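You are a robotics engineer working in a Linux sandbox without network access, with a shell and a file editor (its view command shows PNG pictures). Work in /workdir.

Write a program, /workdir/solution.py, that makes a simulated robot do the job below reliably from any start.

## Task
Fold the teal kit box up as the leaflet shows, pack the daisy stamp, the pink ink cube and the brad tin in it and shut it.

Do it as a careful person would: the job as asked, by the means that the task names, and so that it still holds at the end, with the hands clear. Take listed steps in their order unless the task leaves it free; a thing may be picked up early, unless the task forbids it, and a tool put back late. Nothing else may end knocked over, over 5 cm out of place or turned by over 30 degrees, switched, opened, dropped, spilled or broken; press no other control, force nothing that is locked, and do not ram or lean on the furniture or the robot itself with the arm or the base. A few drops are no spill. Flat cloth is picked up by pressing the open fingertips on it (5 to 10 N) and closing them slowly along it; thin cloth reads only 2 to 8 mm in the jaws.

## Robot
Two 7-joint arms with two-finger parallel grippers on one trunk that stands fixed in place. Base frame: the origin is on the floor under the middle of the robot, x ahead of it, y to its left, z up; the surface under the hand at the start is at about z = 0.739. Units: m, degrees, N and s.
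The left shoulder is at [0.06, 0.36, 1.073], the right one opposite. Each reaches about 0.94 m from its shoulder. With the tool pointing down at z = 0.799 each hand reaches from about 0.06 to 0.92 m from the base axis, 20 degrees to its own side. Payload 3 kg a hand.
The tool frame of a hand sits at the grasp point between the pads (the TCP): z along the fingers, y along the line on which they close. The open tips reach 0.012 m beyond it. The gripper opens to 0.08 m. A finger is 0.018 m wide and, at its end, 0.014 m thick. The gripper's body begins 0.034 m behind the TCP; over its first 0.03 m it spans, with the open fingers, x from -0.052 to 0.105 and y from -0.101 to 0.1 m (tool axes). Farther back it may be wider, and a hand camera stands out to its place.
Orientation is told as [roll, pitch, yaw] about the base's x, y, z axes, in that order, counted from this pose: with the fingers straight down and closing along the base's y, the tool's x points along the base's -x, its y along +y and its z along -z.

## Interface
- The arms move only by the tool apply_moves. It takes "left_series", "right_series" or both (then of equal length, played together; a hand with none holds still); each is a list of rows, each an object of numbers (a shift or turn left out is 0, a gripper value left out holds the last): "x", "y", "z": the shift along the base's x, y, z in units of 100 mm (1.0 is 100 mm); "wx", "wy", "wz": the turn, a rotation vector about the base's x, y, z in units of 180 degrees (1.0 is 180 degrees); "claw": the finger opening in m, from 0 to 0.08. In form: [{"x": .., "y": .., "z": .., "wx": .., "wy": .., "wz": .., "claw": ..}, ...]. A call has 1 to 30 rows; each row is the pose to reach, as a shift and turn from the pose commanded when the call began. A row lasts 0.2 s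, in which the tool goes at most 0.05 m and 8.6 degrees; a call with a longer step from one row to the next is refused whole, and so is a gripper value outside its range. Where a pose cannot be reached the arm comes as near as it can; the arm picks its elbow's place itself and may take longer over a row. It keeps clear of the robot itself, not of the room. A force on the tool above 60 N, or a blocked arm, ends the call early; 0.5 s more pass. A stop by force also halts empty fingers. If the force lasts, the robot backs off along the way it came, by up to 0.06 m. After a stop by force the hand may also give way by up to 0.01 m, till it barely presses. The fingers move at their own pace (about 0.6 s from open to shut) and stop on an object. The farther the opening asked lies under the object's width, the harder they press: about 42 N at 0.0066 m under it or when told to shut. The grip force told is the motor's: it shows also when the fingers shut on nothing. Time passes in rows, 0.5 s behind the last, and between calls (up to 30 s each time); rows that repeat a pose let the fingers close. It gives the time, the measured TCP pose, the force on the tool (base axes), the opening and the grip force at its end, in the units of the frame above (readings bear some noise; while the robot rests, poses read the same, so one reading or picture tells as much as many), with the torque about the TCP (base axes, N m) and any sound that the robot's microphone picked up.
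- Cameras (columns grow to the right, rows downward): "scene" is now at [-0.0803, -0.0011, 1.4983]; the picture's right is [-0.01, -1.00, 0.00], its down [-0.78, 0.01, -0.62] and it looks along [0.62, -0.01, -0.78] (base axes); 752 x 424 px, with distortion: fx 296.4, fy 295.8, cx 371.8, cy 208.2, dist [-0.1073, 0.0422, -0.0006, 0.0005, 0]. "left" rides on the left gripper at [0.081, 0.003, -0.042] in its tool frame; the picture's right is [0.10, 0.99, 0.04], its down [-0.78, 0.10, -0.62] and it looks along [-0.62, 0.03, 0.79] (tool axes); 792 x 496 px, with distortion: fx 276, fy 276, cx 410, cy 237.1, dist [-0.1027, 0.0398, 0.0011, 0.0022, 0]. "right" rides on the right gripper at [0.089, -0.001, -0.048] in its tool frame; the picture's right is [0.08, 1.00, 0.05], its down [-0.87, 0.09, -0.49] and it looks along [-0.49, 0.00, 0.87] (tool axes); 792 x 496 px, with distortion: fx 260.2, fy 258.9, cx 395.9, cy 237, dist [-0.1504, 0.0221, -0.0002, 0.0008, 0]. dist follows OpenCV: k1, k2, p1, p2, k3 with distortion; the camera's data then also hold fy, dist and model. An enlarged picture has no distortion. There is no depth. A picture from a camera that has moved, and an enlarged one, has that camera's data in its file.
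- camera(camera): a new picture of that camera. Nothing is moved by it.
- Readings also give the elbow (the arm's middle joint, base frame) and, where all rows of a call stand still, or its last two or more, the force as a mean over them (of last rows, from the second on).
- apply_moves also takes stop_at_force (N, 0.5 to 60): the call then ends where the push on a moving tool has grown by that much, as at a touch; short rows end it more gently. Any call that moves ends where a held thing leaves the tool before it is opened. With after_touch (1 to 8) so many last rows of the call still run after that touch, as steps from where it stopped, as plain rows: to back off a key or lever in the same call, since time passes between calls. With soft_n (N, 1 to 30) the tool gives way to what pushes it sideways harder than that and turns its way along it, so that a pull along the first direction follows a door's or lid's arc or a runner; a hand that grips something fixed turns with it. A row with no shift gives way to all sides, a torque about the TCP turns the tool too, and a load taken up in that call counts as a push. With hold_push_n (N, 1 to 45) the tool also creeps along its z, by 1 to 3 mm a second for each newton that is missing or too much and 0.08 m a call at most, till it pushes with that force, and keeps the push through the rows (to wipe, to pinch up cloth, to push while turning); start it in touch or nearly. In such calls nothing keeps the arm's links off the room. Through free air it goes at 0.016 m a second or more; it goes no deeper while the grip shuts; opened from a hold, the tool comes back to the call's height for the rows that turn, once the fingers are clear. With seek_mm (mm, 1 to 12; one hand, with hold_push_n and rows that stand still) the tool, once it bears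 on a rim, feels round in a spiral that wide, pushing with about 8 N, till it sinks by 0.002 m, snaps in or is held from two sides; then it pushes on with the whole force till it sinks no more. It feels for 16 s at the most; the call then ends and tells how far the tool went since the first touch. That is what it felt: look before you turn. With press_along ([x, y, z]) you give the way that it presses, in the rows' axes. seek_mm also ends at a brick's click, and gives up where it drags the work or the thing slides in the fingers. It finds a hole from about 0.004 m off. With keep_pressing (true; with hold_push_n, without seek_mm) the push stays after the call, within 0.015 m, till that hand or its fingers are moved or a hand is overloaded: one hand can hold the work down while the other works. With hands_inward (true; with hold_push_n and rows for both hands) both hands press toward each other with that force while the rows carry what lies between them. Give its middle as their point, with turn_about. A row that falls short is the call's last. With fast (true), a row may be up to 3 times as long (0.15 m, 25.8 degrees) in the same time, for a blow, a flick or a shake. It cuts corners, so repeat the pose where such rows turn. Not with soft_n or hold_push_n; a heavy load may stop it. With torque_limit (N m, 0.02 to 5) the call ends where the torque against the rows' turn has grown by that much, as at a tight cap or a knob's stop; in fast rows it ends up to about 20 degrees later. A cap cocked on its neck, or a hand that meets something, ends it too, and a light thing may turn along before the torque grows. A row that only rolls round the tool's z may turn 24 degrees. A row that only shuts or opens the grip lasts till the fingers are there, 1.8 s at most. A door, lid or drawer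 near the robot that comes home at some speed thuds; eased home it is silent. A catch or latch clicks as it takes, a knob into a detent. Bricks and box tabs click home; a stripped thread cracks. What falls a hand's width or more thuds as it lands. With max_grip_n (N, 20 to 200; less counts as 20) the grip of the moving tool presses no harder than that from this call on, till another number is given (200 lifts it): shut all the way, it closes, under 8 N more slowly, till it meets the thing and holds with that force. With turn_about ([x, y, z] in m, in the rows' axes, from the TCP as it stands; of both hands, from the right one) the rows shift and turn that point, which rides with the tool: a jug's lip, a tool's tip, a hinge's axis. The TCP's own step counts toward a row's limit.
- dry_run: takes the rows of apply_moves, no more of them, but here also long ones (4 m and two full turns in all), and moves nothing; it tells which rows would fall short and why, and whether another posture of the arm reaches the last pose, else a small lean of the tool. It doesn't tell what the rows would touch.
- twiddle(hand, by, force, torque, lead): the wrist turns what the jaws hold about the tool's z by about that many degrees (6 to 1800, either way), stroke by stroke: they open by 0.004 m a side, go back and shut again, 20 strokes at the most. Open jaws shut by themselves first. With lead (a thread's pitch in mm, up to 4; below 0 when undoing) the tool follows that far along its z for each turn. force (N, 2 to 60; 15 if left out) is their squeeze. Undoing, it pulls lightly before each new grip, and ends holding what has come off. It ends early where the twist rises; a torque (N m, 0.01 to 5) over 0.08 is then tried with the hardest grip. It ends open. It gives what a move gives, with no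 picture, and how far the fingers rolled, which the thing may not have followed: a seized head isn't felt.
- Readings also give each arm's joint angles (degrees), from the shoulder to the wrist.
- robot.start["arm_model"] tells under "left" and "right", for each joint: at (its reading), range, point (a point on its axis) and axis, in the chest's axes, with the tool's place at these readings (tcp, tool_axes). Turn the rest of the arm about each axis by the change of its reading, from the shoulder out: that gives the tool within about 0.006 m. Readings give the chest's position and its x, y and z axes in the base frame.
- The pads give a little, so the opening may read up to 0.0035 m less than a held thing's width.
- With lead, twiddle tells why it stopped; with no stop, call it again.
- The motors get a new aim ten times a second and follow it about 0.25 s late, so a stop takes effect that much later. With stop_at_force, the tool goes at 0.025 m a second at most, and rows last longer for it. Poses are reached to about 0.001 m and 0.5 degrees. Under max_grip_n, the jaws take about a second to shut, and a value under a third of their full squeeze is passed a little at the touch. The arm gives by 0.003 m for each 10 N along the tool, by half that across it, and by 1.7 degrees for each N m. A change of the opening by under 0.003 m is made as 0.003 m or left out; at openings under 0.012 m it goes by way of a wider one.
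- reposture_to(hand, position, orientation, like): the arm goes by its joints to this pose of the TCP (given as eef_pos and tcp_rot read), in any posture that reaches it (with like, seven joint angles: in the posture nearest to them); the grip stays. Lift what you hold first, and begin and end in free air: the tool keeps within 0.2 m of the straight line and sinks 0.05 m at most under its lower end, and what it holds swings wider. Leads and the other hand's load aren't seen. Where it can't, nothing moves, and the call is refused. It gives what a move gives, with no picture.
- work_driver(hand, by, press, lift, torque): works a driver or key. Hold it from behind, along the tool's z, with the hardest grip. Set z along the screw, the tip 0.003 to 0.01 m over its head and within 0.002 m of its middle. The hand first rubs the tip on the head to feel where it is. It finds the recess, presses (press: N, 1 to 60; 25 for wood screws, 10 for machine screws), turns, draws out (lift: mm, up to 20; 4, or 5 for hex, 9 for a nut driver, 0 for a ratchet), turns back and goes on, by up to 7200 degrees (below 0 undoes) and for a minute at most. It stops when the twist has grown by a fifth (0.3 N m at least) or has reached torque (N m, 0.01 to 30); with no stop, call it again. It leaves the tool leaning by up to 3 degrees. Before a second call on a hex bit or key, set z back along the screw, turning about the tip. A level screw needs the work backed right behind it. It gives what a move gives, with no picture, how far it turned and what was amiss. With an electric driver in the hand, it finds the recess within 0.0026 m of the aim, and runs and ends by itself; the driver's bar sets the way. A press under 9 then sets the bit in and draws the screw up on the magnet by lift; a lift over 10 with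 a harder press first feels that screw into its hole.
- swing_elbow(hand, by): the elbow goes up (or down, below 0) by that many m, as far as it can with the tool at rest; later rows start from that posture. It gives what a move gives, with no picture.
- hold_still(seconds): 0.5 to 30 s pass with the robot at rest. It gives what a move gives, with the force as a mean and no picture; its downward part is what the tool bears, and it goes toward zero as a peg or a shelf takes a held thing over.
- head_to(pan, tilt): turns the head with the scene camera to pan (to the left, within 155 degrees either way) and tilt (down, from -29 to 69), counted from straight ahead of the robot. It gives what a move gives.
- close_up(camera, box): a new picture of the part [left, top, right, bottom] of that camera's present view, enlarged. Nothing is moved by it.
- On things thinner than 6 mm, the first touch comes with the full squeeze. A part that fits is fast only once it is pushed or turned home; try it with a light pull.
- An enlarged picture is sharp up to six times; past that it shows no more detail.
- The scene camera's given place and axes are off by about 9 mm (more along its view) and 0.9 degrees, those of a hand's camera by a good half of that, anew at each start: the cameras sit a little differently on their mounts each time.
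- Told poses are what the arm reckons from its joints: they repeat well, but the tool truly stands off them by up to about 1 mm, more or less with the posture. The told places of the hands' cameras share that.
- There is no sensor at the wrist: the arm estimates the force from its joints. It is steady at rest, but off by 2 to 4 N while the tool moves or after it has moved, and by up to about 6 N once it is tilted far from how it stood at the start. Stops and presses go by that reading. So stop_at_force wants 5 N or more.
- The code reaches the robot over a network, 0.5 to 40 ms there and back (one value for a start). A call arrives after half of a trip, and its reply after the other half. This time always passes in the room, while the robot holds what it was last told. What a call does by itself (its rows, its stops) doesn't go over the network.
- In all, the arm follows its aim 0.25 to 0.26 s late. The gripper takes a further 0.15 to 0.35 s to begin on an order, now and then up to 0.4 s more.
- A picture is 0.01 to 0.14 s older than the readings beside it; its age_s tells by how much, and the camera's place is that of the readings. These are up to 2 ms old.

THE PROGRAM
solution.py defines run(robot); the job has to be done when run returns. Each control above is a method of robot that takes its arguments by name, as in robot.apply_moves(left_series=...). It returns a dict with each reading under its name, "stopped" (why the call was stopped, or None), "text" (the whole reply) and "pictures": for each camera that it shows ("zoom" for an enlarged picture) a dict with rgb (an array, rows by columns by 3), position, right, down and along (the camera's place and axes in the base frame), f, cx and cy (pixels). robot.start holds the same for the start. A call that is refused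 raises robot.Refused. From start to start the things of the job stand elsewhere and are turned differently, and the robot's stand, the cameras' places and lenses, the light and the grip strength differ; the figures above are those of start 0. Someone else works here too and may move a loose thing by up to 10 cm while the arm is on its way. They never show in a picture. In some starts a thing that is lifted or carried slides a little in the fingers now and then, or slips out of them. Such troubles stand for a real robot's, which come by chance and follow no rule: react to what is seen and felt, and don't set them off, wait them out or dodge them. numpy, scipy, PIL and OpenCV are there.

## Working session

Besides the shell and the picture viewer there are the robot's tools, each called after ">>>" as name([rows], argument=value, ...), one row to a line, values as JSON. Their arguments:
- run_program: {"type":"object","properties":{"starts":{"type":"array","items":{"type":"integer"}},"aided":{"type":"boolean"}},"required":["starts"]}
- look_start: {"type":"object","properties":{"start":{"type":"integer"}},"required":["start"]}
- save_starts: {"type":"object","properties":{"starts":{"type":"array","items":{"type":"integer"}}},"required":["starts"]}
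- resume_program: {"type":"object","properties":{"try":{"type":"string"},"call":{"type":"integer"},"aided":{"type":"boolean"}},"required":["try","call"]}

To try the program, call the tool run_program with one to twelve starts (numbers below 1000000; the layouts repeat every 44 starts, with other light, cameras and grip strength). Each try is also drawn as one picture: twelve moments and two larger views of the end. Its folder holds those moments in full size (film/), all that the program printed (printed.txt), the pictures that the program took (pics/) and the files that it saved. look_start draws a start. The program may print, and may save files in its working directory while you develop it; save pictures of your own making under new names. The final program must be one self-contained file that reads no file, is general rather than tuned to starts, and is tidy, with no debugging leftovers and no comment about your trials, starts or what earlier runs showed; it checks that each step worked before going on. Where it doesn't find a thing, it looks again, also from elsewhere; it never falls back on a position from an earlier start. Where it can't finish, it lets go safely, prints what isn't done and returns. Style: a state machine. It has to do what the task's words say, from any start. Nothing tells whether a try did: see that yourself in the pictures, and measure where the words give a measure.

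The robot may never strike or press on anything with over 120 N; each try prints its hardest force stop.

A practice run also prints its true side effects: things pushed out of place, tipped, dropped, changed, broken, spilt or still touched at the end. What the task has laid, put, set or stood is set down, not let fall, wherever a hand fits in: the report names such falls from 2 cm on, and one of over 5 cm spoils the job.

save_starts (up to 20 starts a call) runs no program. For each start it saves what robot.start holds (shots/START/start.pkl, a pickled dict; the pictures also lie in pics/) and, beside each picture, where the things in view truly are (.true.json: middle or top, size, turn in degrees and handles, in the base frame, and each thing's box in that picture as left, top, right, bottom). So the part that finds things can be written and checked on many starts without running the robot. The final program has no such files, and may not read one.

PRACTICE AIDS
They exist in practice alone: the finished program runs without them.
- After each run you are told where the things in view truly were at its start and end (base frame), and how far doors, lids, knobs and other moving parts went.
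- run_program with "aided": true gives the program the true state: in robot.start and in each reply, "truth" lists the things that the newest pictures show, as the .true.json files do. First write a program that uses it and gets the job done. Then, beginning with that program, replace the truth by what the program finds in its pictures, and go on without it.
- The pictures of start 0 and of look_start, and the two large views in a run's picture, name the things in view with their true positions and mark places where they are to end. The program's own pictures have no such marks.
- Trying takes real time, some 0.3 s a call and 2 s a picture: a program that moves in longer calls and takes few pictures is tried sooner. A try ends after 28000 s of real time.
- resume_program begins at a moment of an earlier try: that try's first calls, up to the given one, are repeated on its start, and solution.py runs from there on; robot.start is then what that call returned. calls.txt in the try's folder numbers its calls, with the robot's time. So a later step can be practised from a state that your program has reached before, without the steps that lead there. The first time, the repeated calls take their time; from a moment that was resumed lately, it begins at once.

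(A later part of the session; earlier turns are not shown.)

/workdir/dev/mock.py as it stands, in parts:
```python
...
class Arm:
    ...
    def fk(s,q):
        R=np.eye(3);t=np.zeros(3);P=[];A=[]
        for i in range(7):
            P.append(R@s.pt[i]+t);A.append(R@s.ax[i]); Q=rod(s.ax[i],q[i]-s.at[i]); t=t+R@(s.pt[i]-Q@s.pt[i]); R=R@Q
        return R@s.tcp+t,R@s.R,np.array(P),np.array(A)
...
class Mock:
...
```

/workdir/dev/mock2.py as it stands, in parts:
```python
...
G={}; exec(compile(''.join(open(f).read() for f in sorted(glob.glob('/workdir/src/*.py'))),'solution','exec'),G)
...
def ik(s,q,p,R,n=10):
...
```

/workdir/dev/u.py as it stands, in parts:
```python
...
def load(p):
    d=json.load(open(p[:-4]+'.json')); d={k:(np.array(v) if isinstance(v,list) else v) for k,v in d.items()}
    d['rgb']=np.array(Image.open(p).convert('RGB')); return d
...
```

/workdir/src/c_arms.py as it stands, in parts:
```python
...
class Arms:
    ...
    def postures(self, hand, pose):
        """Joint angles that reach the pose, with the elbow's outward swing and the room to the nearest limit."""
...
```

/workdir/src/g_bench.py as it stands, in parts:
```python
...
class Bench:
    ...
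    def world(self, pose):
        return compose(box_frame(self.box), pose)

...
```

```bash
cd /workdir && cat dev/hook.py dev/mock2.py; cat dev/u.py dev/ed.py; cat tr.sh lg.sh; ls runs | tail -8
```

```text
# ---- dev hook
import pickle, base64, traceback, time
SH={'right side':'RS','left side':'LS','right front ear':'RFE','left front ear':'LFE','right back ear':'RBE','left back ear':'LBE','front':'FW','top':'WT','inner':'IW','back':'BW','lid':'LID','right wing':'RW','left wing':'LW','flap':'FL'}
TN={**{k:k for k in SH},'front':'front wall','top':'wall top','inner':'inner wall','back':'back wall','right wing':'right lid wing','left wing':'left lid wing','flap':'lid flap'}
class Quit(BaseException): pass
def say(*a,f='log.txt'): open(f,'a').write(' '.join(str(x) for x in a)+'\n')
def fv(v,d=1): return '('+','.join(f'{x:.{d}f}' for x in v)+')'
class Spy:
    def __init__(s,r):
        s._r=r; s.start=r.start; s.Refused=r.Refused; s.n=0; s.T={}; s.A={}; s.job=None; s.bx=''; s.take(r.start); s.k=0
    def take(s,r):
        for t in r.get('truth') or []: s.T[t['name']]=t
    def true(s):
        b=s.T.get('teal kit box')
        if not b: return None
        B=flat_blank(b['centre'][0]*1000,b['centre'][1]*1000,s.job.box['z'],b['yaw'])
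        for k in SH:
            if 'teal kit box '+TN[k] in s.T: B[k]=s.T['teal kit box '+TN[k]]['now']
        if b['tilt']>4:
            B['tipped']=True; d=rz(B['yaw'])@[0,71.6*(1-cosd(b['tilt'])),0]; B['x']-=d[0]; B['y']-=d[1]
        return B
    def err(s):
        B=s.true(); b=s.job.box
        return np.r_[(rz(-b['yaw'])@[B['x']-b['x'],B['y']-b['y'],0])[:2],wrap(B['yaw']-b['yaw'])]
    def __getattr__(s,name):
        f=getattr(s._r,name)
        def call(**k):
            r=f(**k); s.n+=1; s.take(r)
            if name in('camera','close_up') or not s.job: return r
            st=[x for x in traceback.extract_stack() if x.name in vars(Job) or x.name in ('look_round','slide_blank','survey')]
            hs=[h for h in SIDE if h+'_series' in k or k.get('hand')==h] or [h for h in SIDE if r[h+'_eef_pos'][2]<.9]
            o,B=box_frame(s.job.box); tb=s.true(); a=bx=''
            if tb:
                A={v:round(tb[k]) for k,v in SH.items()}; a=' '.join(f'{k}={v}' for k,v in A.items() if abs(s.A.get(k,0)-v)>1)
                s.A.update({k:v for k,v in A.items() if abs(s.A.get(k,0)-v)>1}); bx='box'+fv(s.err(),0).replace('-0','0')+(f" t{s.T['teal kit box']['tilt']}" if s.T['teal kit box']['tilt'] else '')
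                if bx==s.bx: bx=''
                else: s.bx=bx
            snd=[l[:150] for l in r['text'].split('\n') if any(w in l for w in ('heard','short'))]
            say(s.n,*[r[h+'_joint angles'] for h in SIDE],k.get('like',''),f='joints.txt')
            say(s.n,f'{st[-1].name[:6]}:{st[-1].lineno}' if st else '',name[:4] if name!='apply_moves' else 'P' if 'hold_push_n' in k else '',
                *[h[0].upper()+fv(B.T@(np.array(r[h+'_eef_pos'])*1000-o))+'F'+fv(B.T@r[h+'_ft_force'],0)+f"g{r[h+'_finger_gap']*1000:.0f}" for h in hs],'|',a,bx,(r['stopped'] or '')[:100],snd or '',f='trace.txt')
            return r
        return call
_run,_states,_init,_survey,_glance,_all=run,states,Bench.__init__,Bench.survey,Bench.glance,Bench.view_all_round
_View=View.__init__
def _view(s,camera,picture,mount): _View(s,camera,picture,mount); s.picture={**picture,'rgb':cv2.imencode('.png',np.asarray(picture['rgb'],np.uint8))[1]}
View.__init__=_view
def keep(tag,job,views,**k):
    spy.k+=1; pickle.dump(dict(pics=[(v.camera,v.picture) for v in views],mounts=job.mounts,box=dict(job.box),true=spy.true(),T=spy.T,**k),open(f'{tag}_{spy.n:03d}.pkl','wb'))
def init(s,robot):
    _init(s,robot); spy.job=s
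    if BLOB:
        d=pickle.loads(base64.b64decode(BLOB)); spy.n=d.pop('n'); s.arms.aim=d.pop('aim'); t=d.pop('table')
        s.table=Table.__new__(Table); vars(s.table).update(t); vars(s).update(d); s.overview=s.view('scene')
def report(s,tag,creases=()):
    B=spy.true(); b=s.box
    say(f'#{spy.n}',tag,fv([b[k] for k in PLACE],0) if tag!='glance' else '','err'+fv(spy.err()) if B else '',*[f"{SH[k]}={b[k]:.0f}"+(f"/{B[k]:.0f}" if B else '') for k in SH if k in creases or B and tag!='glance' and abs(B[k]-b[k])>6],f='log.txt' if tag!='glance' or B and np.abs(spy.err()).max()>2.5 else 'trace.txt')
    if B and OPT.get('cheat') and tag!='glance':
        if np.abs(spy.err()).max()>4 or B['tipped']!=b['tipped']: say('  CHEAT place'); b.update({k:B[k] for k in PLACE+('tipped',)})
        for k in SH:
            if abs(B[k]-b[k])>6: say('  CHEAT',k); b[k]=B[k]
def survey(s,*creases):
    spy.creases=creases
    try: _survey(s,*creases)
    except Setback as e:
        say('survey failed',e)
        if not OPT.get('cheat') or 'made out' not in str(e): raise
    report(s,'survey',creases)
def allround(s,*a):
    V=_all(s,*a); keep('cal' if a else 'sv',s,V,creases=vars(spy).get('creases',())); return V
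_bview=Bench.view
def bview(s,camera): spy.view=_bview(s,camera); return spy.view
def glance(s,hand):
    b=dict(s.box)
    try: _glance(s,hand)
    finally: keep('gl',s,[spy.view],before=b)
    report(s,'glance')
Bench.__init__,Bench.survey,Bench.glance,Bench.view_all_round,Bench.view=init,survey,glance,allround,bview
def states(job):
    def wrapd(name,action):
        def f():
            if name==OPT.get('until'): raise Quit()
            say(f"#{spy.n} {job.arms.reading['clock']:.0f}s == {name}"); say('==',name,f='trace.txt')
            if job.table:
                d={k:v for k,v in vars(job).items() if k not in('arms','overview')}
                d.update(n=spy.n,aim=job.arms.aim,table={k:v for k,v in vars(job.table).items() if k not in('view','grid','rgb','off_blank')})
                say(f'{spy.n}|{name}|'+base64.b64encode(pickle.dumps(d)).decode(),f='states.txt')
            try: return action()
            except Setback as e:
                say(f'#{spy.n} SETBACK',e,[f'{x.name}:{x.lineno}' for x in traceback.extract_tb(e.__traceback__)][1:4])
                if OPT.get('strict'): raise Quit()
                raise
        return f
    return {n:s._replace(action=wrapd(n,s.action)) for n,s in _states(job).items()}
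def run(robot):
    global spy
    spy=Spy(robot)
    try: _run(spy)
    except Quit: pass
    except Exception: say(traceback.format_exc())
    B=spy.true(); say(f"#{spy.n} END {spy.job.arms.reading['clock']:.0f}s",*([f'{v}={B[k]:.0f}' for k,v in SH.items()] if B else []))
"""ideal-perception dry run of the real program: python3 dev/mock2.py [plan] N..."""
import sys; sys.path.insert(0,'/workdir/dev')
import mock as M, numpy as np, pickle, glob, traceback
from u import truth
G={}; exec(compile(''.join(open(f).read() for f in sorted(glob.glob('/workdir/src/*.py'))),'solution','exec'),G)
ROOMS=pickle.load(open('/workdir/dev/rooms.pkl','rb')); PLAN='plan' in sys.argv
def ik(s,q,p,R,n=10):
    q=q.copy(); mid=s.rng.mean(1); half=(s.rng[:,1]-s.rng[:,0])/2
    for i in range(n):
        p1,R1,P,A=s.fk(q); e=np.r_[p-p1,.3*M.Rot.from_matrix(R@R1.T).as_rotvec()]
        if np.linalg.norm(e)<2e-4: break
        J=np.r_[np.cross(A,p1-P).T,.3*A.T]; Ji=J.T@np.linalg.inv(J@J.T+1e-4*np.eye(6))
        stuck=(np.abs(q-mid)>half-.01)&((Ji@e)*(q-mid)>0); J=J*~stuck; Ji=J.T@np.linalg.inv(J@J.T+1e-4*np.eye(6))
        d=Ji@e+(np.eye(7)-Ji@J)@(-.1*((q-mid)/half)**31)*(i<2); q=np.clip(q+d*min(1,.4/np.abs(d).max()),s.rng[:,0],s.rng[:,1])
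    return q,np.linalg.norm(e)*1000
M.Arm.ik=ik
class Mock(M.Mock):
    def play(s,rows):
        s.n+=1; W=s.worst; where='>'.join(f'{f.name[:9]}:{f.lineno}' for f in traceback.extract_stack() if f.filename=='solution' and (f.name in vars(G['Job']) or f.name in vars(G['Bench'])) and f.name!='go')
        def note(k,v,t): W[k]=min(W.get(k,(1e9,'')),(round(float(v)),t+' '+where))
        for i,row in enumerate(rows):
            for h,(p,R,g) in row.items():
                s.cmd[h]=(p,R); s.g[h]=s.g[h] if g is None else max(g,.003)
                if PLAN: continue
                s.q[h],e=s.arm[h].ik(s.q[h],p,R); note('err',-e,h)
                m=np.degrees(np.minimum(s.q[h]-s.arm[h].rng[:,0],s.arm[h].rng[:,1]-s.q[h])); note('joint',m.min(),f'{h[0]}J{m.argmin()+1}')
            if PLAN or (len(rows)-1-i)%5: continue
            sh={h:M.shape(s.arm[h],s.q[h],s.g[h]) for h in s.arm}
            if np.linalg.norm(sh['left'][1]-sh['right'][1])<380: note('clear',*M.clear(sh['left'],sh['right'],False)); note('link',*M.clear(sh['left'],sh['right'],True))
            for h in sh:
                for n,pts,r in sh[h][0]:
                    if n not in('f1','f2'): note('low',pts[:,2].min()-r-s.z,h[0]+n)
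                    note('wall',G['inside_by'](pts[:,:2]@[1,1j],[s.room['end']]).min()-r+45,h[0]+n)
                    lo=pts[pts[:,2]-r<s.z+250]
                    if len(lo): note('leaf',(G['inside_by'](lo[:,:2]@[1,1j],[s.room['leaflet']])+.25*(lo[:,2]-s.z)).min()-r,h[0]+n)
        s.t+=.2*len(rows)+.5
        return s.read()
    def apply_moves(s,**k):
        r=M.Mock.apply_moves(s,**k)
        if 'hold_push_n' in k:
            for h in s.arm:
                if h+'_series' in k: r[h+'_ft_force']=[0,0,k['hold_push_n']]; r[h+'_eef_pos'][2]-=.003; s.cmd[h]=(s.cmd[h][0]-[0,0,.003+.00033*k['hold_push_n']],s.cmd[h][1]); r['text']='heard: click, click'
        return r
    def reposture_to(s,hand,position,orientation,like):
        R=M.Rot.from_euler('xyz',orientation,degrees=True).as_matrix()@M.R0; s.q[hand]=np.radians(like); s.t+=2
        return s.play([{hand:(np.array(position),R,None)}])
LIM=dict(err=-1,joint=6,clear=10,link=18,low=10,wall=15,leaf=10)
for n in [int(a) for a in sys.argv[1:] if a.isdigit()]:
    m=Mock(n); m.room=ROOMS[n]; job=G['Job'](m); job.box=dict(m.room['box']); T=job.table=G['Table'].__new__(G['Table']); vars(T).update(m.room); T.things=[T.board]
    job.glance=lambda h:None; job.close_up=job.view=lambda *a:None; job.survey=lambda *a:job.view_all_round()
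    out=[]; way=T.way_to
    def way_to(site,box,sh):
        P=way(site,box,sh); p=P[-1] if len(P) else np.array([box[k] for k in('x','y','yaw')]); pl=G['placed']; fp=G['footprint'](box)
        t=f"({p[0]:.0f},{p[1]:.0f},{p[2]:.0f})"; r=max(np.abs(pl(w,p)-sh[h][:2]@[1,1j]).max() for h,w in site.wrists.items())
        c=T.clearance(pl(np.r_[fp,site.sweep],p)).min(); su=G['inside_by'](pl(site.support,p),[T.front,T.end]).min(); pc=T.clearance(pl(fp,P[2:])).min() if len(P)>2 else 99
        t+=f'r{r:.0f}'*int(r>735)+f'c{c:.0f}'*int(c<18)+f's{su:.0f}'*int(su<10)+f'p{pc:.0f}'*int(pc<8)
        if not out or out[-1].split(')')[0]!=t.split(')')[0]: out.append(t)
        return P
    T.way_to=way_to; bad=[]
    for name,st in G['states'](job).items():
        if 'find' in name or 'pack' in name: continue
        m.worst={}
        try: st.action(); job.survey()
        except G['Setback'] as e: bad.append(f'   {name} SETBACK {e}')
        bad+=[f'   {name}: {k} {v[0]} {v[1]}' for k,v in m.worst.items() if v[0]<LIM[k]]
    print(n,*out,'' if PLAN else f'calls {m.n} t {m.t:.0f}'); [print(b) for b in bad]
import json,numpy as np,cv2,glob,pickle
from PIL import Image
def load(p):
    d=json.load(open(p[:-4]+'.json')); d={k:(np.array(v) if isinstance(v,list) else v) for k,v in d.items()}
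    d['rgb']=np.array(Image.open(p).convert('RGB')); return d
def proj(c,P):
    P=np.asarray(P,float)-c['position']
    z=P@c['along']; x=P@c['right']/z; y=P@c['down']/z
    if 'dist' in c:
        k1,k2,p1,p2,k3=c['dist']; r=x*x+y*y; s=1+k1*r+k2*r*r+k3*r**3
        x,y=x*s+2*p1*x*y+p2*(r+2*x*x),y*s+p1*(r+2*y*y)+2*p2*x*y
    return np.stack([c['cx']+c['f']*x,c['cy']+c.get('fy',c['f'])*y],-1)
def montage(files,out,cols=2,w=800):
    ims=[Image.open(f).convert('RGB') if isinstance(f,str) else Image.fromarray(f) for f in files]
    ims=[i.resize((w,int(i.height*w/i.width)),Image.LANCZOS) for i in ims]
    h=max(i.height for i in ims)
    m=Image.new('RGB',(cols*w,h*((len(ims)+cols-1)//cols)))
    for k,i in enumerate(ims): m.paste(i,((k%cols)*w,(k//cols)*h))
    m.save(out)
def truth(n):
    T={}
    for f in glob.glob(f'/workdir/shots/{n}/pics/*.true.json'): T.update({t['name']:t for t in json.load(open(f))['things']})
    return T
def ed(f,*pairs):
    p='/workdir/'+(f if '/' in f else 'src/'+f+'.py'); s=open(p).read()
    for a,b in zip(pairs[::2],pairs[1::2]):
        if isinstance(a,tuple):
            i=s.index(a[0]); j=s.index(a[1],i) if a[1] else len(s); s=s[:i]+b+s[j:]
        elif a not in s: print('MISSING in',f,':',a[:70])
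        else: s=s.replace(a,b)
    open(p,'w').write(s)
#!/bin/bash
# ./tr.sh RUN FROM TO  : trace lines
grep -v -e " repo " -e survey -e glance /workdir/runs/$1*/trace.txt | awk -v a=$2 -v b=${3:-9999} '$1+0>=a && $1+0<=b' | sed 's/  */ /g; s/-0\([,)]\)/0\1/g' | cut -c1-${4:-170}
#!/bin/bash
cd /workdir; for d in $(ls -d runs/* | tail -${1:-1}); do echo $d; cat $d/log.txt; done; date
042_start4
042_start61
042_start7
043_start0
043_start17
043_start24
044_start0
044_start24
```

```bash
cd /workdir && cat runs/044_start0/log.txt; cat runs/044_start24/log.txt; tail -22 runs/044_start24/trace.txt | cut -c1-200; tail -12 runs/044_start24/joints.txt; ls runs/044_start24 runs/044_start24/film; cat dev/mock.py | head -80
```

```text
#0 0s == find the box
#40 survey (492,-188,-45) err(0.2,-0.8,-0.1)
#40 55s == raise the left side
#58 survey (434,-50,-95) err(0.2,0.5,0.5)
#71 glance  err(2.6,0.9,0.4)
#88 survey (434,-50,-96) err(-0.1,0.2,-0.5) LS=79/80
#88 133s == raise the right side
#118 survey (434,-50,-96) err(0.4,-0.3,-0.5) RS=80/81
#118 188s == turn the left ears in
#155 survey (435,-50,-96) err(0.3,0.1,-0.5) LS=80/80 LFE=87/85 LBE=89/87
#155 262s == turn the right ears in
#163 glance  err(1.0,2.5,-0.6)
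#191 survey (435,-49,-96) err(-0.3,-0.4,-0.0) RS=81/81 RFE=88/86 RBE=87/86
#191 340s == lock the front wall
#210 survey (417,-61,-175) err(0.5,-0.3,0.1)
#258 survey (420,-65,-175) err(0.1,-0.9,0.4) FW=85/90 WT=89/83
  CHEAT top
#258 446s == raise the back wall
#282 survey (385,-60,-105) err(0.1,-0.1,-0.3) BW=41/41
#282 497s == fold the left wing
#312 survey (385,-60,-105) err(-0.0,0.0,-0.2) LW=88/88
#312 553s == fold the right wing
#342 survey (385,-61,-105) err(0.3,-0.2,0.5) RW=90/90
#342 612s == fold the flap
#372 survey (385,-60,-105) err(-0.1,0.1,-0.1) FL=52/54
#372 669s == set the tray upright
#392 survey (431,-61,-180) err(0.4,-1.2,0.0) IW=91/97 BW=39/39
  CHEAT inner
#392 703s == shut the lid
survey failed the box is not to be made out
#438 survey (437,-58,-0) err(-6.0,-0.7,-179.6) WT=83/92 IW=97/87 LID=91/95
  CHEAT place
  CHEAT top
  CHEAT inner
#438 END 772s RS=90 LS=90 RFE=90 LFE=90 RBE=89 LBE=89 FW=89 WT=92 IW=87 BW=88 LID=95 RW=89 LW=88 FL=84
#0 0s == find the box
#40 survey (484,-31,-180) err(0.2,0.3,0.2)
#40 58s == raise the left side
#58 survey (446,-62,-132) err(1.4,-0.8,-0.6)
#76 survey (435,-45,-103) err(1.1,-0.6,-0.1)
#106 survey (435,-46,-103) err(0.5,-1.0,0.0) LS=80/80
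#106 164s == raise the right side
#136 survey (436,-45,-103) err(0.3,-0.8,0.1) RS=80/80
#136 222s == turn the left ears in
#173 survey (435,-46,-103) err(0.5,-0.8,-0.4) LS=81/81 LFE=88/87 LBE=89/87
#173 300s == turn the right ears in
#210 survey (436,-46,-103) err(0.1,-0.6,-0.4) RS=80/80 RFE=85/85 RBE=88/87
#210 376s == lock the front wall
#229 survey (432,-45,-175) err(1.1,0.0,0.1)
#277 survey (436,-49,-175) err(1.5,0.3,-0.1) FW=86/89
#277 484s == raise the back wall
#286 SETBACK stopped in row 14 (right hand): the arm was blocked; the commanded pose is now the measured one ['raise_back:1092', 'tilt_tray:1086', 'go:747']
#286 END 500s RS=89 LS=89 RFE=90 LFE=90 RBE=86 LBE=86 FW=90 WT=85 IW=96 BW=48 LID=6 RW=0 LW=0 FL=0
263 lock_f:1078 P L(-50.5,-65.6,23.8)F(4,-4,22)g9 | WT=74   
264 lock_f:1079  L(-50.7,-65.8,23.8)F(-1,1,1)g24 | WT=76 IW=102 box(-5,3,0)  
265 lock_f:1075  L(-50.4,-65.5,17.9)F(-2,-2,12)g9 | WT=84 IW=96 box(-4,3,0)  ['heard: click, click']
266 lock_f:1076  L(-50.4,-65.4,17.9)F(-2,-1,11)g9 |    
267 lock_f:1078 P L(-50.5,-65.4,17.8)F(-1,-2,20)g9 |    
268 lock_f:1079  L(-50.4,-65.4,17.9)F(-2,1,1)g24 | FW=89 box(-4,4,0)  
269 survey:822  L(-54.3,-115.5,206.4)F(-0,0,0)g24 |    
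270 survey:822 repo R(12.0,329.7,240.2)F(-2,1,0)g72 |    
271 survey:822 repo L(-28.8,-108.6,239.9)F(-1,0,-2)g24 |    
272 survey:822  L(-28.5,-108.6,239.9)F(-1,0,-1)g80 R(11.7,329.4,240.1)F(-0,-0,-0)g80 |    
273 survey:822 hold |    
277 survey:822  L(-38.5,-218.1,240.0)F(-1,0,1)g80 R(22.2,439.5,240.5)F(1,1,1)g80 |    
== raise the back wall
278 raise_:1090 repo L(-87.9,-493.0,279.6)F(-2,1,0)g80 |  box(2,0,0)  
279 raise_:1090 repo R(4.5,-8.9,214.8)F(-1,1,0)g80 |    
280 raise_:1090  R(0.5,-68.4,90.8)F(1,1,2)g40 |    
281 raise_:1090 hold R(-0.5,-68.2,90.5)F(0,1,2)g40 |    
#282 glance  err(2.0,-0.2,-0.2)
283 raise_:1090  R(0.4,-68.3,30.0)F(1,0,1)g40 |    
284 raise_:1090  R(0.5,-68.5,30.0)F(1,1,1)g9 |    
285 raise_:1091  R(35.0,-66.2,30.3)F(-2,1,0)g9 |  box(7,-4,25)  
286 tilt_t:1086  R(-0.4,16.9,135.4)F(3,0,-2)g10 | BW=48 LID=6 box(2,6,0) t53 stopped in row 14 (right hand): the arm was blocked; the commanded pose is now the measured one 
271 [-57.8, 29.0, 97.5, 134.6, -36.0, 55.2, -26.8] [-126.9, 34.6, 123.9, 152.1, -35.3, 54.6, -65.3] [-57.64195328972889, 28.843338828013234, 97.39576945836222, 134.53841676119387, -35.612885134538665, 55.241923866307815, -27.0]
272 [-57.7, 29.0, 97.5, 134.6, -35.9, 55.2, -26.8] [-126.9, 34.6, 123.9, 152.1, -35.3, 54.6, -65.3] 
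273 [-57.7, 29.0, 97.5, 134.6, -35.9, 55.2, -26.8] [-126.9, 34.6, 123.9, 152.1, -35.3, 54.6, -65.3] 
277 [-82.2, 38.8, 109.1, 144.2, -43.8, 59.0, -32.2] [-133.5, 36.9, 115.9, 148.3, -39.9, 57.1, -77.7] 
278 [-128.3, 35.1, 119.4, 142.6, -34.7, 61.1, -35.3] [-133.5, 36.8, 115.9, 148.3, -39.9, 57.1, -77.6] [-130.98297107934948, 32.37120478823753, 121.74439037338558, 142.75322654630008, -31.76190229446253, 59.87844583109381, -37.5]
279 [-128.2, 35.0, 119.4, 142.6, -34.8, 61.1, -35.3] [-49.0, 27.5, 91.0, 135.2, -36.1, 51.7, 61.4] [-49.269433183167706, 29.343801944666282, 91.4797581011822, 135.3431590511466, -38.23818669842857, 52.32604333283189, 63.0]
280 [-128.2, 35.0, 119.4, 142.6, -34.8, 61.1, -35.3] [-12.8, 37.7, 56.7, 127.6, -50.6, 41.7, 74.4] 
281 [-128.2, 35.0, 119.4, 142.6, -34.8, 61.1, -35.3] [-12.9, 37.8, 56.6, 127.6, -50.7, 41.5, 74.5] 
283 [-128.2, 35.0, 119.4, 142.6, -34.8, 61.1, -35.3] [-6.4, 44.4, 48.0, 124.9, -58.8, 37.6, 79.3] 
284 [-128.2, 35.1, 119.4, 142.6, -34.8, 61.1, -35.3] [-6.3, 44.4, 47.9, 124.9, -58.8, 37.6, 79.4] 
285 [-128.2, 35.1, 119.4, 142.6, -34.8, 61.1, -35.3] [-9.5, 44.5, 51.7, 129.6, -63.5, 38.1, 60.1] 
286 [-128.1, 35.1, 119.3, 142.6, -34.8, 61.1, -35.3] [-59.6, 79.1, 74.4, 136.8, -35.5, 41.7, 10.9] 
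runs/044_start24:
cal_016.pkl
cal_024.pkl
cal_032.pkl
calls.txt
film
film.png
gl_046.pkl
gl_064.pkl
gl_080.pkl
gl_089.pkl
gl_110.pkl
gl_119.pkl
gl_144.pkl
gl_157.pkl
gl_181.pkl
gl_194.pkl
gl_215.pkl
gl_233.pkl
gl_242.pkl
gl_282.pkl
joints.txt
log.txt
pics
printed.txt
solution.py
states.txt
sv_040.pkl
sv_058.pkl
sv_076.pkl
sv_106.pkl
sv_136.pkl
sv_173.pkl
sv_210.pkl
sv_229.pkl
sv_277.pkl
trace.txt

runs/044_start24/film:
00_0s.png
01_21s.png
02_44s.png
03_70s.png
04_91s.png
05_117s.png
06_160s.png
07_210s.png
08_267s.png
09_342s.png
10_424s.png
11_500s.png
"""offline stand-in: follows rows by IK, reports clearances and joint margins"""
import sys,pickle,json,glob,os,runpy,numpy as np
from scipy.spatial.transform import Rotation as Rot
R0=np.diag([-1.,1,-1])
def rod(a,t):
    K=np.array([[0,-a[2],a[1]],[a[2],0,-a[0]],[-a[1],a[0],0]]); return np.eye(3)+np.sin(t)*K+(1-np.cos(t))*K@K
class Arm:
    def __init__(s,m,chest):
        s.at=np.radians(m['at']); s.rng=np.radians(m['range']); s.pt=np.array(m['point'])+chest; s.ax=np.array(m['axis']); s.ax/=np.linalg.norm(s.ax,axis=1)[:,None]
        s.tcp=np.array(m['tcp'])+chest; s.R=Rot.from_matrix(np.array(m['tool_axes']).T).as_matrix()
    def fk(s,q):
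        R=np.eye(3);t=np.zeros(3);P=[];A=[]
        for i in range(7):
            P.append(R@s.pt[i]+t);A.append(R@s.ax[i]); Q=rod(s.ax[i],q[i]-s.at[i]); t=t+R@(s.pt[i]-Q@s.pt[i]); R=R@Q
        return R@s.tcp+t,R@s.R,np.array(P),np.array(A)
    def ik(s,q,p,R,n=12):
        q=q.copy(); mid=s.rng.mean(1); half=(s.rng[:,1]-s.rng[:,0])/2
        for i in range(n):
            p1,R1,P,A=s.fk(q); e=np.r_[p-p1,.3*Rot.from_matrix(R@R1.T).as_rotvec()]
            J=np.r_[np.cross(A,p1-P).T,.3*A.T]; Ji=J.T@np.linalg.inv(J@J.T+1e-4*np.eye(6))
            u=(q-mid)/half; g=-.3*u**7; g[2]-=.02*q[2]
            d=Ji@e+((np.eye(7)-Ji@J)@g if i<n-4 else 0); q=np.clip(q+d*min(1,.4/np.abs(d).max()),s.rng[:,0],s.rng[:,1])
        return q,np.linalg.norm(e)*1000
def boxes(g):
    g=g*500
    return {'body':((0,0,-64),(19,101,30)),'cam':((92,0,-54),(15,14,17)),'blk':((-41,0,-56),(11,21,19)),'brk':((55,0,-78),(27,5,14)),
      'f1':((0,g+7,3),(8.75,7,9)),'f2':((0,-g-7,3),(8.75,7,9)),'g1':((0,g+13,-24),(10.5,13,10)),'g2':((0,-g-13,-24),(10.5,13,10))}
def bpts(c,h):
    ax=[np.linspace(-v,v,int(v/5)+2) for v in h]; G=np.stack(np.meshgrid(*ax),-1).reshape(-1,3)
    return G[(np.abs(np.abs(G)-h)<1e-6).sum(1)>=2]+c
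def shape(arm,q,g):
    p,R,P,A=arm.fk(q); p=p*1000;P=P*1000; S=[]
    for n,(c,h) in boxes(g).items(): S.append((n,bpts(np.array(c),np.array(h))@R.T+p,0))
    seg=lambda a,b:np.linspace(a,b,10)
    S+=[('l7',seg(p-R[:,2]*125,p-R[:,2]*250),47),('l6',seg(P[5],p-R[:,2]*207),52),('fore',seg(P[5],P[5]-(P[5]-P[3])@A[4]*A[4]),58),('up',seg(P[1],P[3]),70)]
    a5=A[5]*arm.side
    S.append(('l5',seg(P[5]+a5*80,P[5]+a5*70-.4*((P[5]-P[3])@A[4])*A[4]),45))
    return S,p,R,g
def clear(a,b,links=None):
    best=(1e9,'')
    for (S,_,_,_),(T,p,R,g),fl in ((a,b,0),(b,a,1)):
        for n,pts,r in S:
            if links is not None and bool(r)!=links: continue
            L=(pts-p)@R
            for m,(c,h) in boxes(g).items():
                d=np.abs(L-c)-h; d=(np.linalg.norm(np.maximum(d,0),axis=1)+np.minimum(d.max(1),0)).min()-r
                best=min(best,(d,f'{m}/{n}' if fl else f'{n}/{m}'))
            if r and not fl:
                for m,qs,r2 in T:
                    if r2: best=min(best,(np.linalg.norm(pts[:,None]-qs,axis=2).min()-r-r2,f'{n}/{m}'))
    return best
exec(open('/workdir/dev/box.py').read())
def cardpts(A):
    G=fold(A); out={}
    for n,(_,_,_,o) in PANELS.items():
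        o=np.array(o,float); p=np.concatenate([np.linspace(a,b,int(np.linalg.norm(a-b)/3)+2) for a,b in zip(o,np.roll(o,-1,0))])
        c=o.mean(0); p=np.concatenate([c+(p[::k]-c)*f for f,k in ((1,1),(.8,2),(.6,3),(.4,4),(.2,8))])
        out[n]=np.c_[p,0*p[:,0]]@G[n][0].T+G[n][1]
    return out
def cardclear(A,p,R,g,fingers=False):
    best=(1e9,'')
    for n,pts in cardpts(A).items():
        L=(pts-p)@R
        for m,(c,h) in {**boxes(g),'l7':((0,0,-170),(43,43,75))}.items():
            if m[0] in 'fg' and not fingers: continue
            d=np.abs(L-c)-h; d=(np.linalg.norm(np.maximum(d,0),axis=1)+np.minimum(d.max(1),0)).min()-1.5
            best=min(best,(round(d,1),f'{m}/{n}'))
    return best
class Mock:
    class Refused(Exception): pass
    def __init__(s,st,state=None,verbose=True):
        d=pickle.load(open(f'/workdir/shots/{st}/start.pkl','rb')); s.d=d; s.T={}; s.verbose=verbose; s.rep=[]
        for c in ('scene','left','right'):
            for t in json.load(open(f'/workdir/shots/{st}/pics/000_{c}.true.json'))['things']: s.T[t['name']]=t
        s.arm={h:Arm(d['arm_model'][h],np.array(d['chest position'])) for h in ('left','right')}
        s.arm['left'].side=-1; s.arm['right'].side=1
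        s.q={h:s.arm[h].at.copy() for h in s.arm}; s.g={h:.08 for h in s.arm}; s.n=0; s.t=0
        s.cmd={h:s.arm[h].fk(s.q[h])[:2] for h in s.arm}
        if state:
            s.n=state['n']; s.q={h:np.radians(v) for h,v in state['q'].items()}; s.cmd={h:(np.array(p),np.array(R)) for h,(p,R) in state['cmd'].items()}
```

View /workdir/runs/044_start24/film.png

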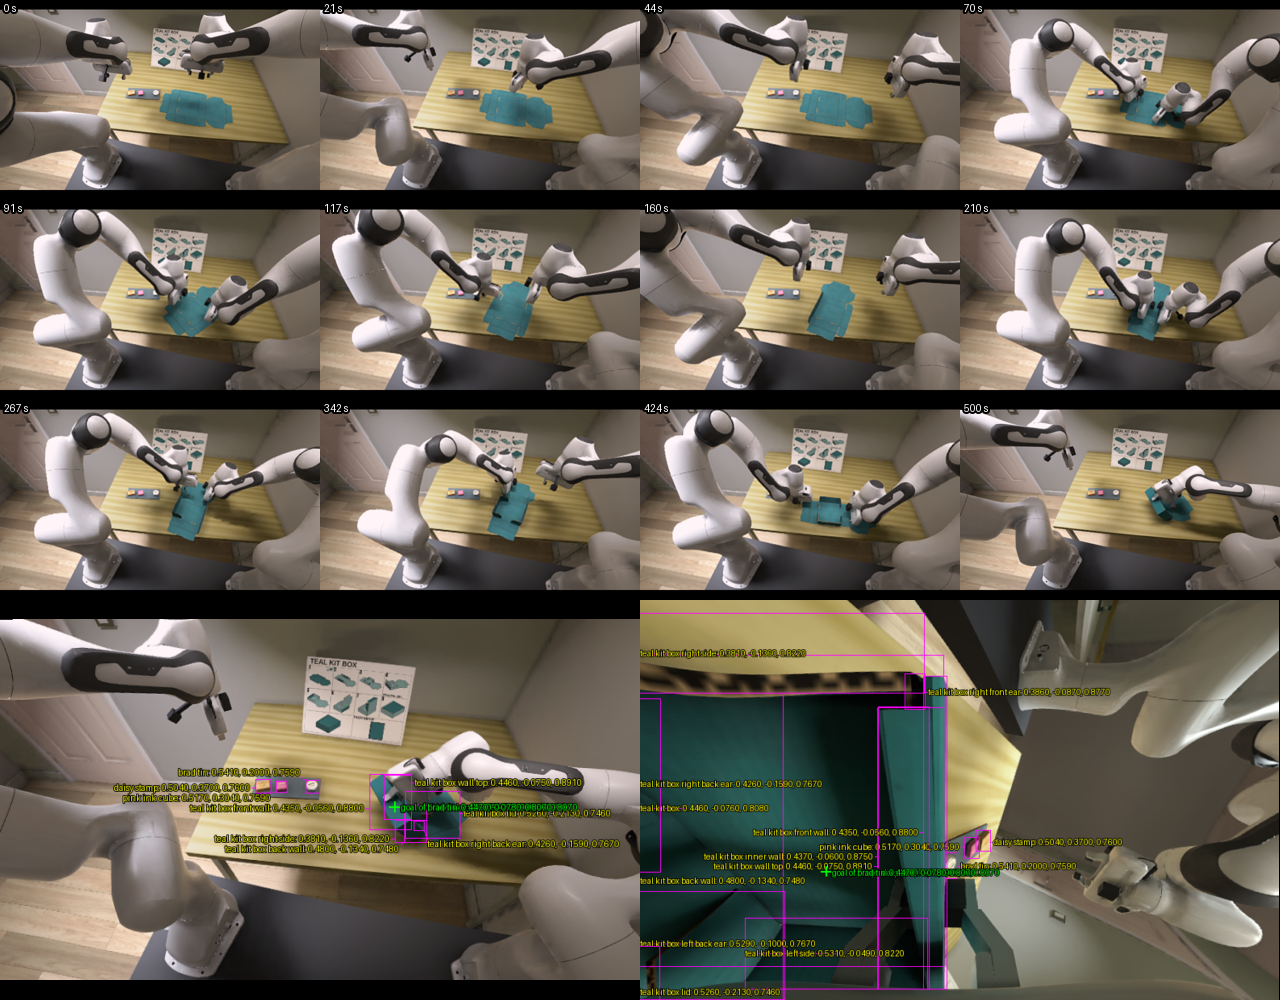

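```bash
cd /workdir && cat > dev/t5.py <<'F'
import sys; sys.path.insert(0,'/workdir/dev')
import mock as M, numpy as np, pickle
R=pickle.load(open('dev/rooms.pkl','rb'))
m=M.Mock(24); a=m.arm['right']
print(np.degrees(a.rng).T)
for q in ([-9.5, 44.5, 51.7, 129.6, -63.5, 38.1, 60.1],[-59.6, 79.1, 74.4, 136.8, -35.5, 41.7, 10.9]):
    p,Rm,P,A=a.fk(np.radians(q)); print(np.round(p*1000),np.round(P*1000).tolist())
print({k:R[24][k] for k in('front','end','leaflet')},R[24]['box']['z'])
for n in R: print(n,np.round(R[n]['front']),np.round(R[n]['end']),end=' | ')
F
python3 dev/t5.py; grep -n "tilt_t" runs/044_start0/trace.txt | cut -c1-150; sed -n '/^26[5-9] /p;/^27[0-2] /p' runs/044_start0/joints.txt | cut -d']' -f2
```

```text
[[-164.  -99. -164.    6. -164.  -33. -209.]
 [ 164.   99.  164.  174.  164.  179.  119.]]
[396.  14. 775.] [[60.0, -360.0, 1073.0], [60.0, -360.0, 1073.0], [278.0, -396.0, 1299.0], [325.0, -339.0, 1263.0], [397.0, -73.0, 982.0], [397.0, -73.0, 982.0], [396.0, 14.0, 875.0]]
[439. -59. 880.] [[60.0, -360.0, 1073.0], [60.0, -360.0, 1073.0], [217.0, -628.0, 1133.0], [288.0, -591.0, 1111.0], [453.0, -258.0, 984.0], [453.0, -258.0, 984.0], [480.0, -131.0, 937.0]]
{'front': (np.float64(186.0), np.float64(-233.48657649803124)), 'end': (np.float64(276.0), np.float64(685.5674709447532)), 'leaflet': (np.float64(366.0), np.float64(811.4269518109306))} 744.5
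0 [ 184. -283.] [274. 809.] | 1 [ 179. -310.] [269. 781.] | 2 [ 179. -245.] [269. 675.] | 3 [ 174. -221.] [264. 694.] | 4 [ 177. -242.] [267. 751.] | 5 [ 186. -263.] [276. 746.] | 6 [ 184. -307.] [274. 803.] | 7 [ 185. -243.] [275. 741.] | 8 [ 181. -284.] [271. 736.] | 9 [ 174. -233.] [264. 713.] | 10 [ 183. -396.] [273. 757.] | 11 [ 174. -359.] [264. 665.] | 12 [ 180. -301.] [270. 799.] | 13 [ 177. -235.] [267. 748.] | 14 [ 178. -255.] [268. 805.] | 15 [ 181. -245.] [271. 715.] | 16 [ 180. -223.] [270. 783.] | 17 [ 188. -246.] [278. 762.] | 18 [ 181. -280.] [271. 673.] | 19 [ 185. -205.] [275. 688.] | 20 [ 188. -258.] [278. 829.] | 21 [ 175. -244.] [265. 689.] | 22 [ 176. -231.] [266. 793.] | 23 [ 178. -256.] [268. 818.] | 24 [ 186. -233.] [276. 686.] | 25 [ 184. -253.] [274. 680.] | 26 [ 174. -279.] [264. 665.] | 27 [ 187. -236.] [277. 796.] | 28 [ 175. -226.] [265. 823.] | 29 [ 182. -230.] [272. 794.] | 30 [ 178. -302.] [268. 775.] | 31 [ 183. -306.] [273. 715.] | 32 [ 184. -426.] [274. 777.] | 33 [ 177. -247.] [267. 836.] | 34 [ 182. -272.] [272. 834.] | 35 [ 184. -282.] [274. 700.] | 36 [ 186. -397.] [276. 818.] | 37 [ 176. -200.] [266. 661.] | 38 [ 185. -259.] [275. 817.] | 39 [ 184. -269.] [274. 809.] | 238:267 tilt_t:1086  R(-0.2,96.0,142.5)F(1,-1,4)g10 | RBE=89 LBE=89 BW=87 box(0,5,0) t87  
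240:269 tilt_t:1086  R(-0.3,-67.7,30.4)F(-1,1,1)g10 | RBE=86 LBE=86 BW=38 box(0,1,0)  
242:271 tilt_t:1086  R(0.0,-9.7,118.7)F(-0,1,0)g10 | BW=44 box(1,0,0) t44  
343:380 tilt_t:1086  R(-0.6,-67.7,31.8)F(-1,2,6)g10 | BW=39 box(0,1,0)  
 [-7.6, 42.8, 47.4, 129.0, -60.8, 35.1, 81.9
 [-9.9, 43.2, 49.9, 131.4, -64.1, 35.6, 60.2
 [-67.6, 87.0, 68.6, 124.6, -1.9, 62.8, -20.8
 [-67.5, 86.8, 68.7, 124.7, -2.0, 62.6, -20.7
 [20.0, 29.0, 22.1, 135.4, -32.6, 20.0, 40.7
 [13.3, 23.8, 27.9, 148.6, -48.6, 14.4, 11.6
 [-32.3, 42.9, 64.0, 129.9, -6.2, 60.7, -35.3
 [-32.3, 42.9, 64.0, 129.9, -6.2, 60.7, -35.3
```

```bash
cd /workdir && export OMP_NUM_THREADS=1 && cat > dev/t5.py <<'F'
import sys; sys.path.insert(0,'/workdir/dev'); sys.argv=sys.argv[:1]
from mock2 import *
m=Mock(24); job=G['Job'](m); a=m.arm['right']; A=job.arms
for x,y in ((430,-45),(520,-100),(380,-150)):
  for yaw in (-180,-165,-150,-130,-110):
    job.box=G['flat_blank'](x,y,740,yaw); out=[]
    for sw in (-30,-15,0,15,30):
        J,S,Rm=A.postures('right',job.world(G['front_grasp'](0))); k=np.argmin(np.abs(S-sw)+100*(J[:,1]<0)+100*(Rm<0)); q=np.radians(J[k])
        ymin=0; mar=99; err=0; ymax=-999
        for t in np.linspace(0,88,30):
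            p,R=job.world(G['front_grasp'](t)); q,e=a.ik(q,p/1000,R); P=a.fk(q)[2]*1000; ymin=min(ymin,P[2:4,1].min()); ymax=max(ymax,P[2:4,1].max()); err=max(err,e)
            mm=np.degrees(np.minimum(q-a.rng[:,0],a.rng[:,1]-q)); 
            if mm.min()<mar: mar=mm.min(); j=mm.argmin()+1
        out.append(f'{S[k]:3.0f}: y{ymax:.0f}..{ymin:.0f} m{mar:.0f}J{j} e{err:.0f}')
    print(x,y,yaw,' | '.join(out))
F
python3 dev/t5.py
```

```text
430 -45 -180 -30: y-95..-290 m25J4 e0 | -15: y-136..-328 m25J4 e0 |  -0: y-195..-673 m13J2 e0 |  15: y-260..-673 m1J2 e0 |  30: y-317..-673 m0J2 e0
430 -45 -165 -30: y-98..-265 m34J4 e0 | -15: y-137..-310 m34J4 e0 |   0: y-195..-580 m31J4 e0 |  15: y-261..-670 m3J2 e0 |  30: y-318..-669 m1J2 e0
430 -45 -150 -30: y-101..-240 m39J4 e0 | -15: y-140..-289 m38J4 e0 |  -0: y-198..-469 m35J4 e0 |  15: y-265..-648 m11J2 e0 |  30: y-322..-653 m3J2 e0
430 -45 -130 -30: y-106..-222 m40J4 e0 | -15: y-144..-262 m37J4 e0 |   0: y-204..-409 m34J4 e0 |  15: y-273..-575 m20J2 e0 |  30: y-332..-602 m8J2 e0
430 -45 -110 -30: y-111..-216 m33J2 e0 | -15: y-149..-243 m34J4 e0 |   0: y-212..-349 m30J4 e0 |  15: y-285..-488 m21J2 e0 |  30: y-346..-534 m12J2 e0
520 -100 -180 -30: y-104..-288 m39J4 e0 | -15: y-153..-357 m39J4 e0 |  -0: y-219..-624 m35J4 e0 |  15: y-289..-673 m2J2 e0 |  30: y-349..-672 m1J2 e0
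520 -100 -165 -30: y-103..-287 m46J4 e0 | -15: y-153..-347 m45J4 e0 |   0: y-220..-520 m42J4 e0 |  15: y-292..-662 m11J2 e0 |  30: y-353..-664 m2J2 e0
520 -100 -150 -30: y-104..-286 m48J2 e0 | -15: y-154..-334 m46J4 e0 |  -0: y-222..-472 m44J4 e0 |  15: y-296..-620 m19J2 e0 |  30: y-359..-639 m6J2 e0
520 -100 -130 -30: y-106..-290 m34J2 e0 | -15: y-157..-318 m37J2 e0 |   0: y-229..-420 m36J2 e0 |  15: y-306..-535 m20J2 e0 |  30: y-371..-576 m10J2 e0
520 -100 -110 -30: y-110..-327 m16J2 e29 | -15: y-162..-343 m8J2 e25 |  -0: y-237..-366 m6J2 e25 |  15: y-308..-463 m4J2 e24 |  30: y-307..-518 m3J2 e24
380 -150 -180 -30: y-117..-362 m14J4 e0 | -15: y-162..-361 m14J4 e0 |  -0: y-237..-682 m6J4 e0 |  15: y-323..-686 m3J2 e0 |  30: y-392..-686 m2J2 e0
380 -150 -165 -30: y-121..-316 m19J4 e0 | -15: y-163..-342 m19J4 e0 |   0: y-237..-622 m15J4 e0 |  15: y-323..-685 m6J2 e0 |  30: y-391..-684 m3J2 e0
380 -150 -150 -30: y-124..-281 m22J4 e0 | -15: y-165..-323 m21J4 e0 |  -0: y-239..-504 m17J4 e0 |  15: y-327..-674 m12J2 e0 |  30: y-397..-676 m6J2 e0
380 -150 -130 -30: y-127..-582 m0J6 e251 | -15: y-169..-302 m20J4 e0 |   0: y-244..-450 m15J4 e0 |  15: y-336..-636 m18J4 e0 |  30: y-273..-627 m0J6 e245
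380 -150 -110 -30: y-133..-545 m0J6 e320 | -15: y-173..-288 m17J4 e0 |  -0: y-251..-398 m11J4 e0 |  15: y-348..-568 m16J4 e0 |  30: y-285..-591 m0J6 e320
```

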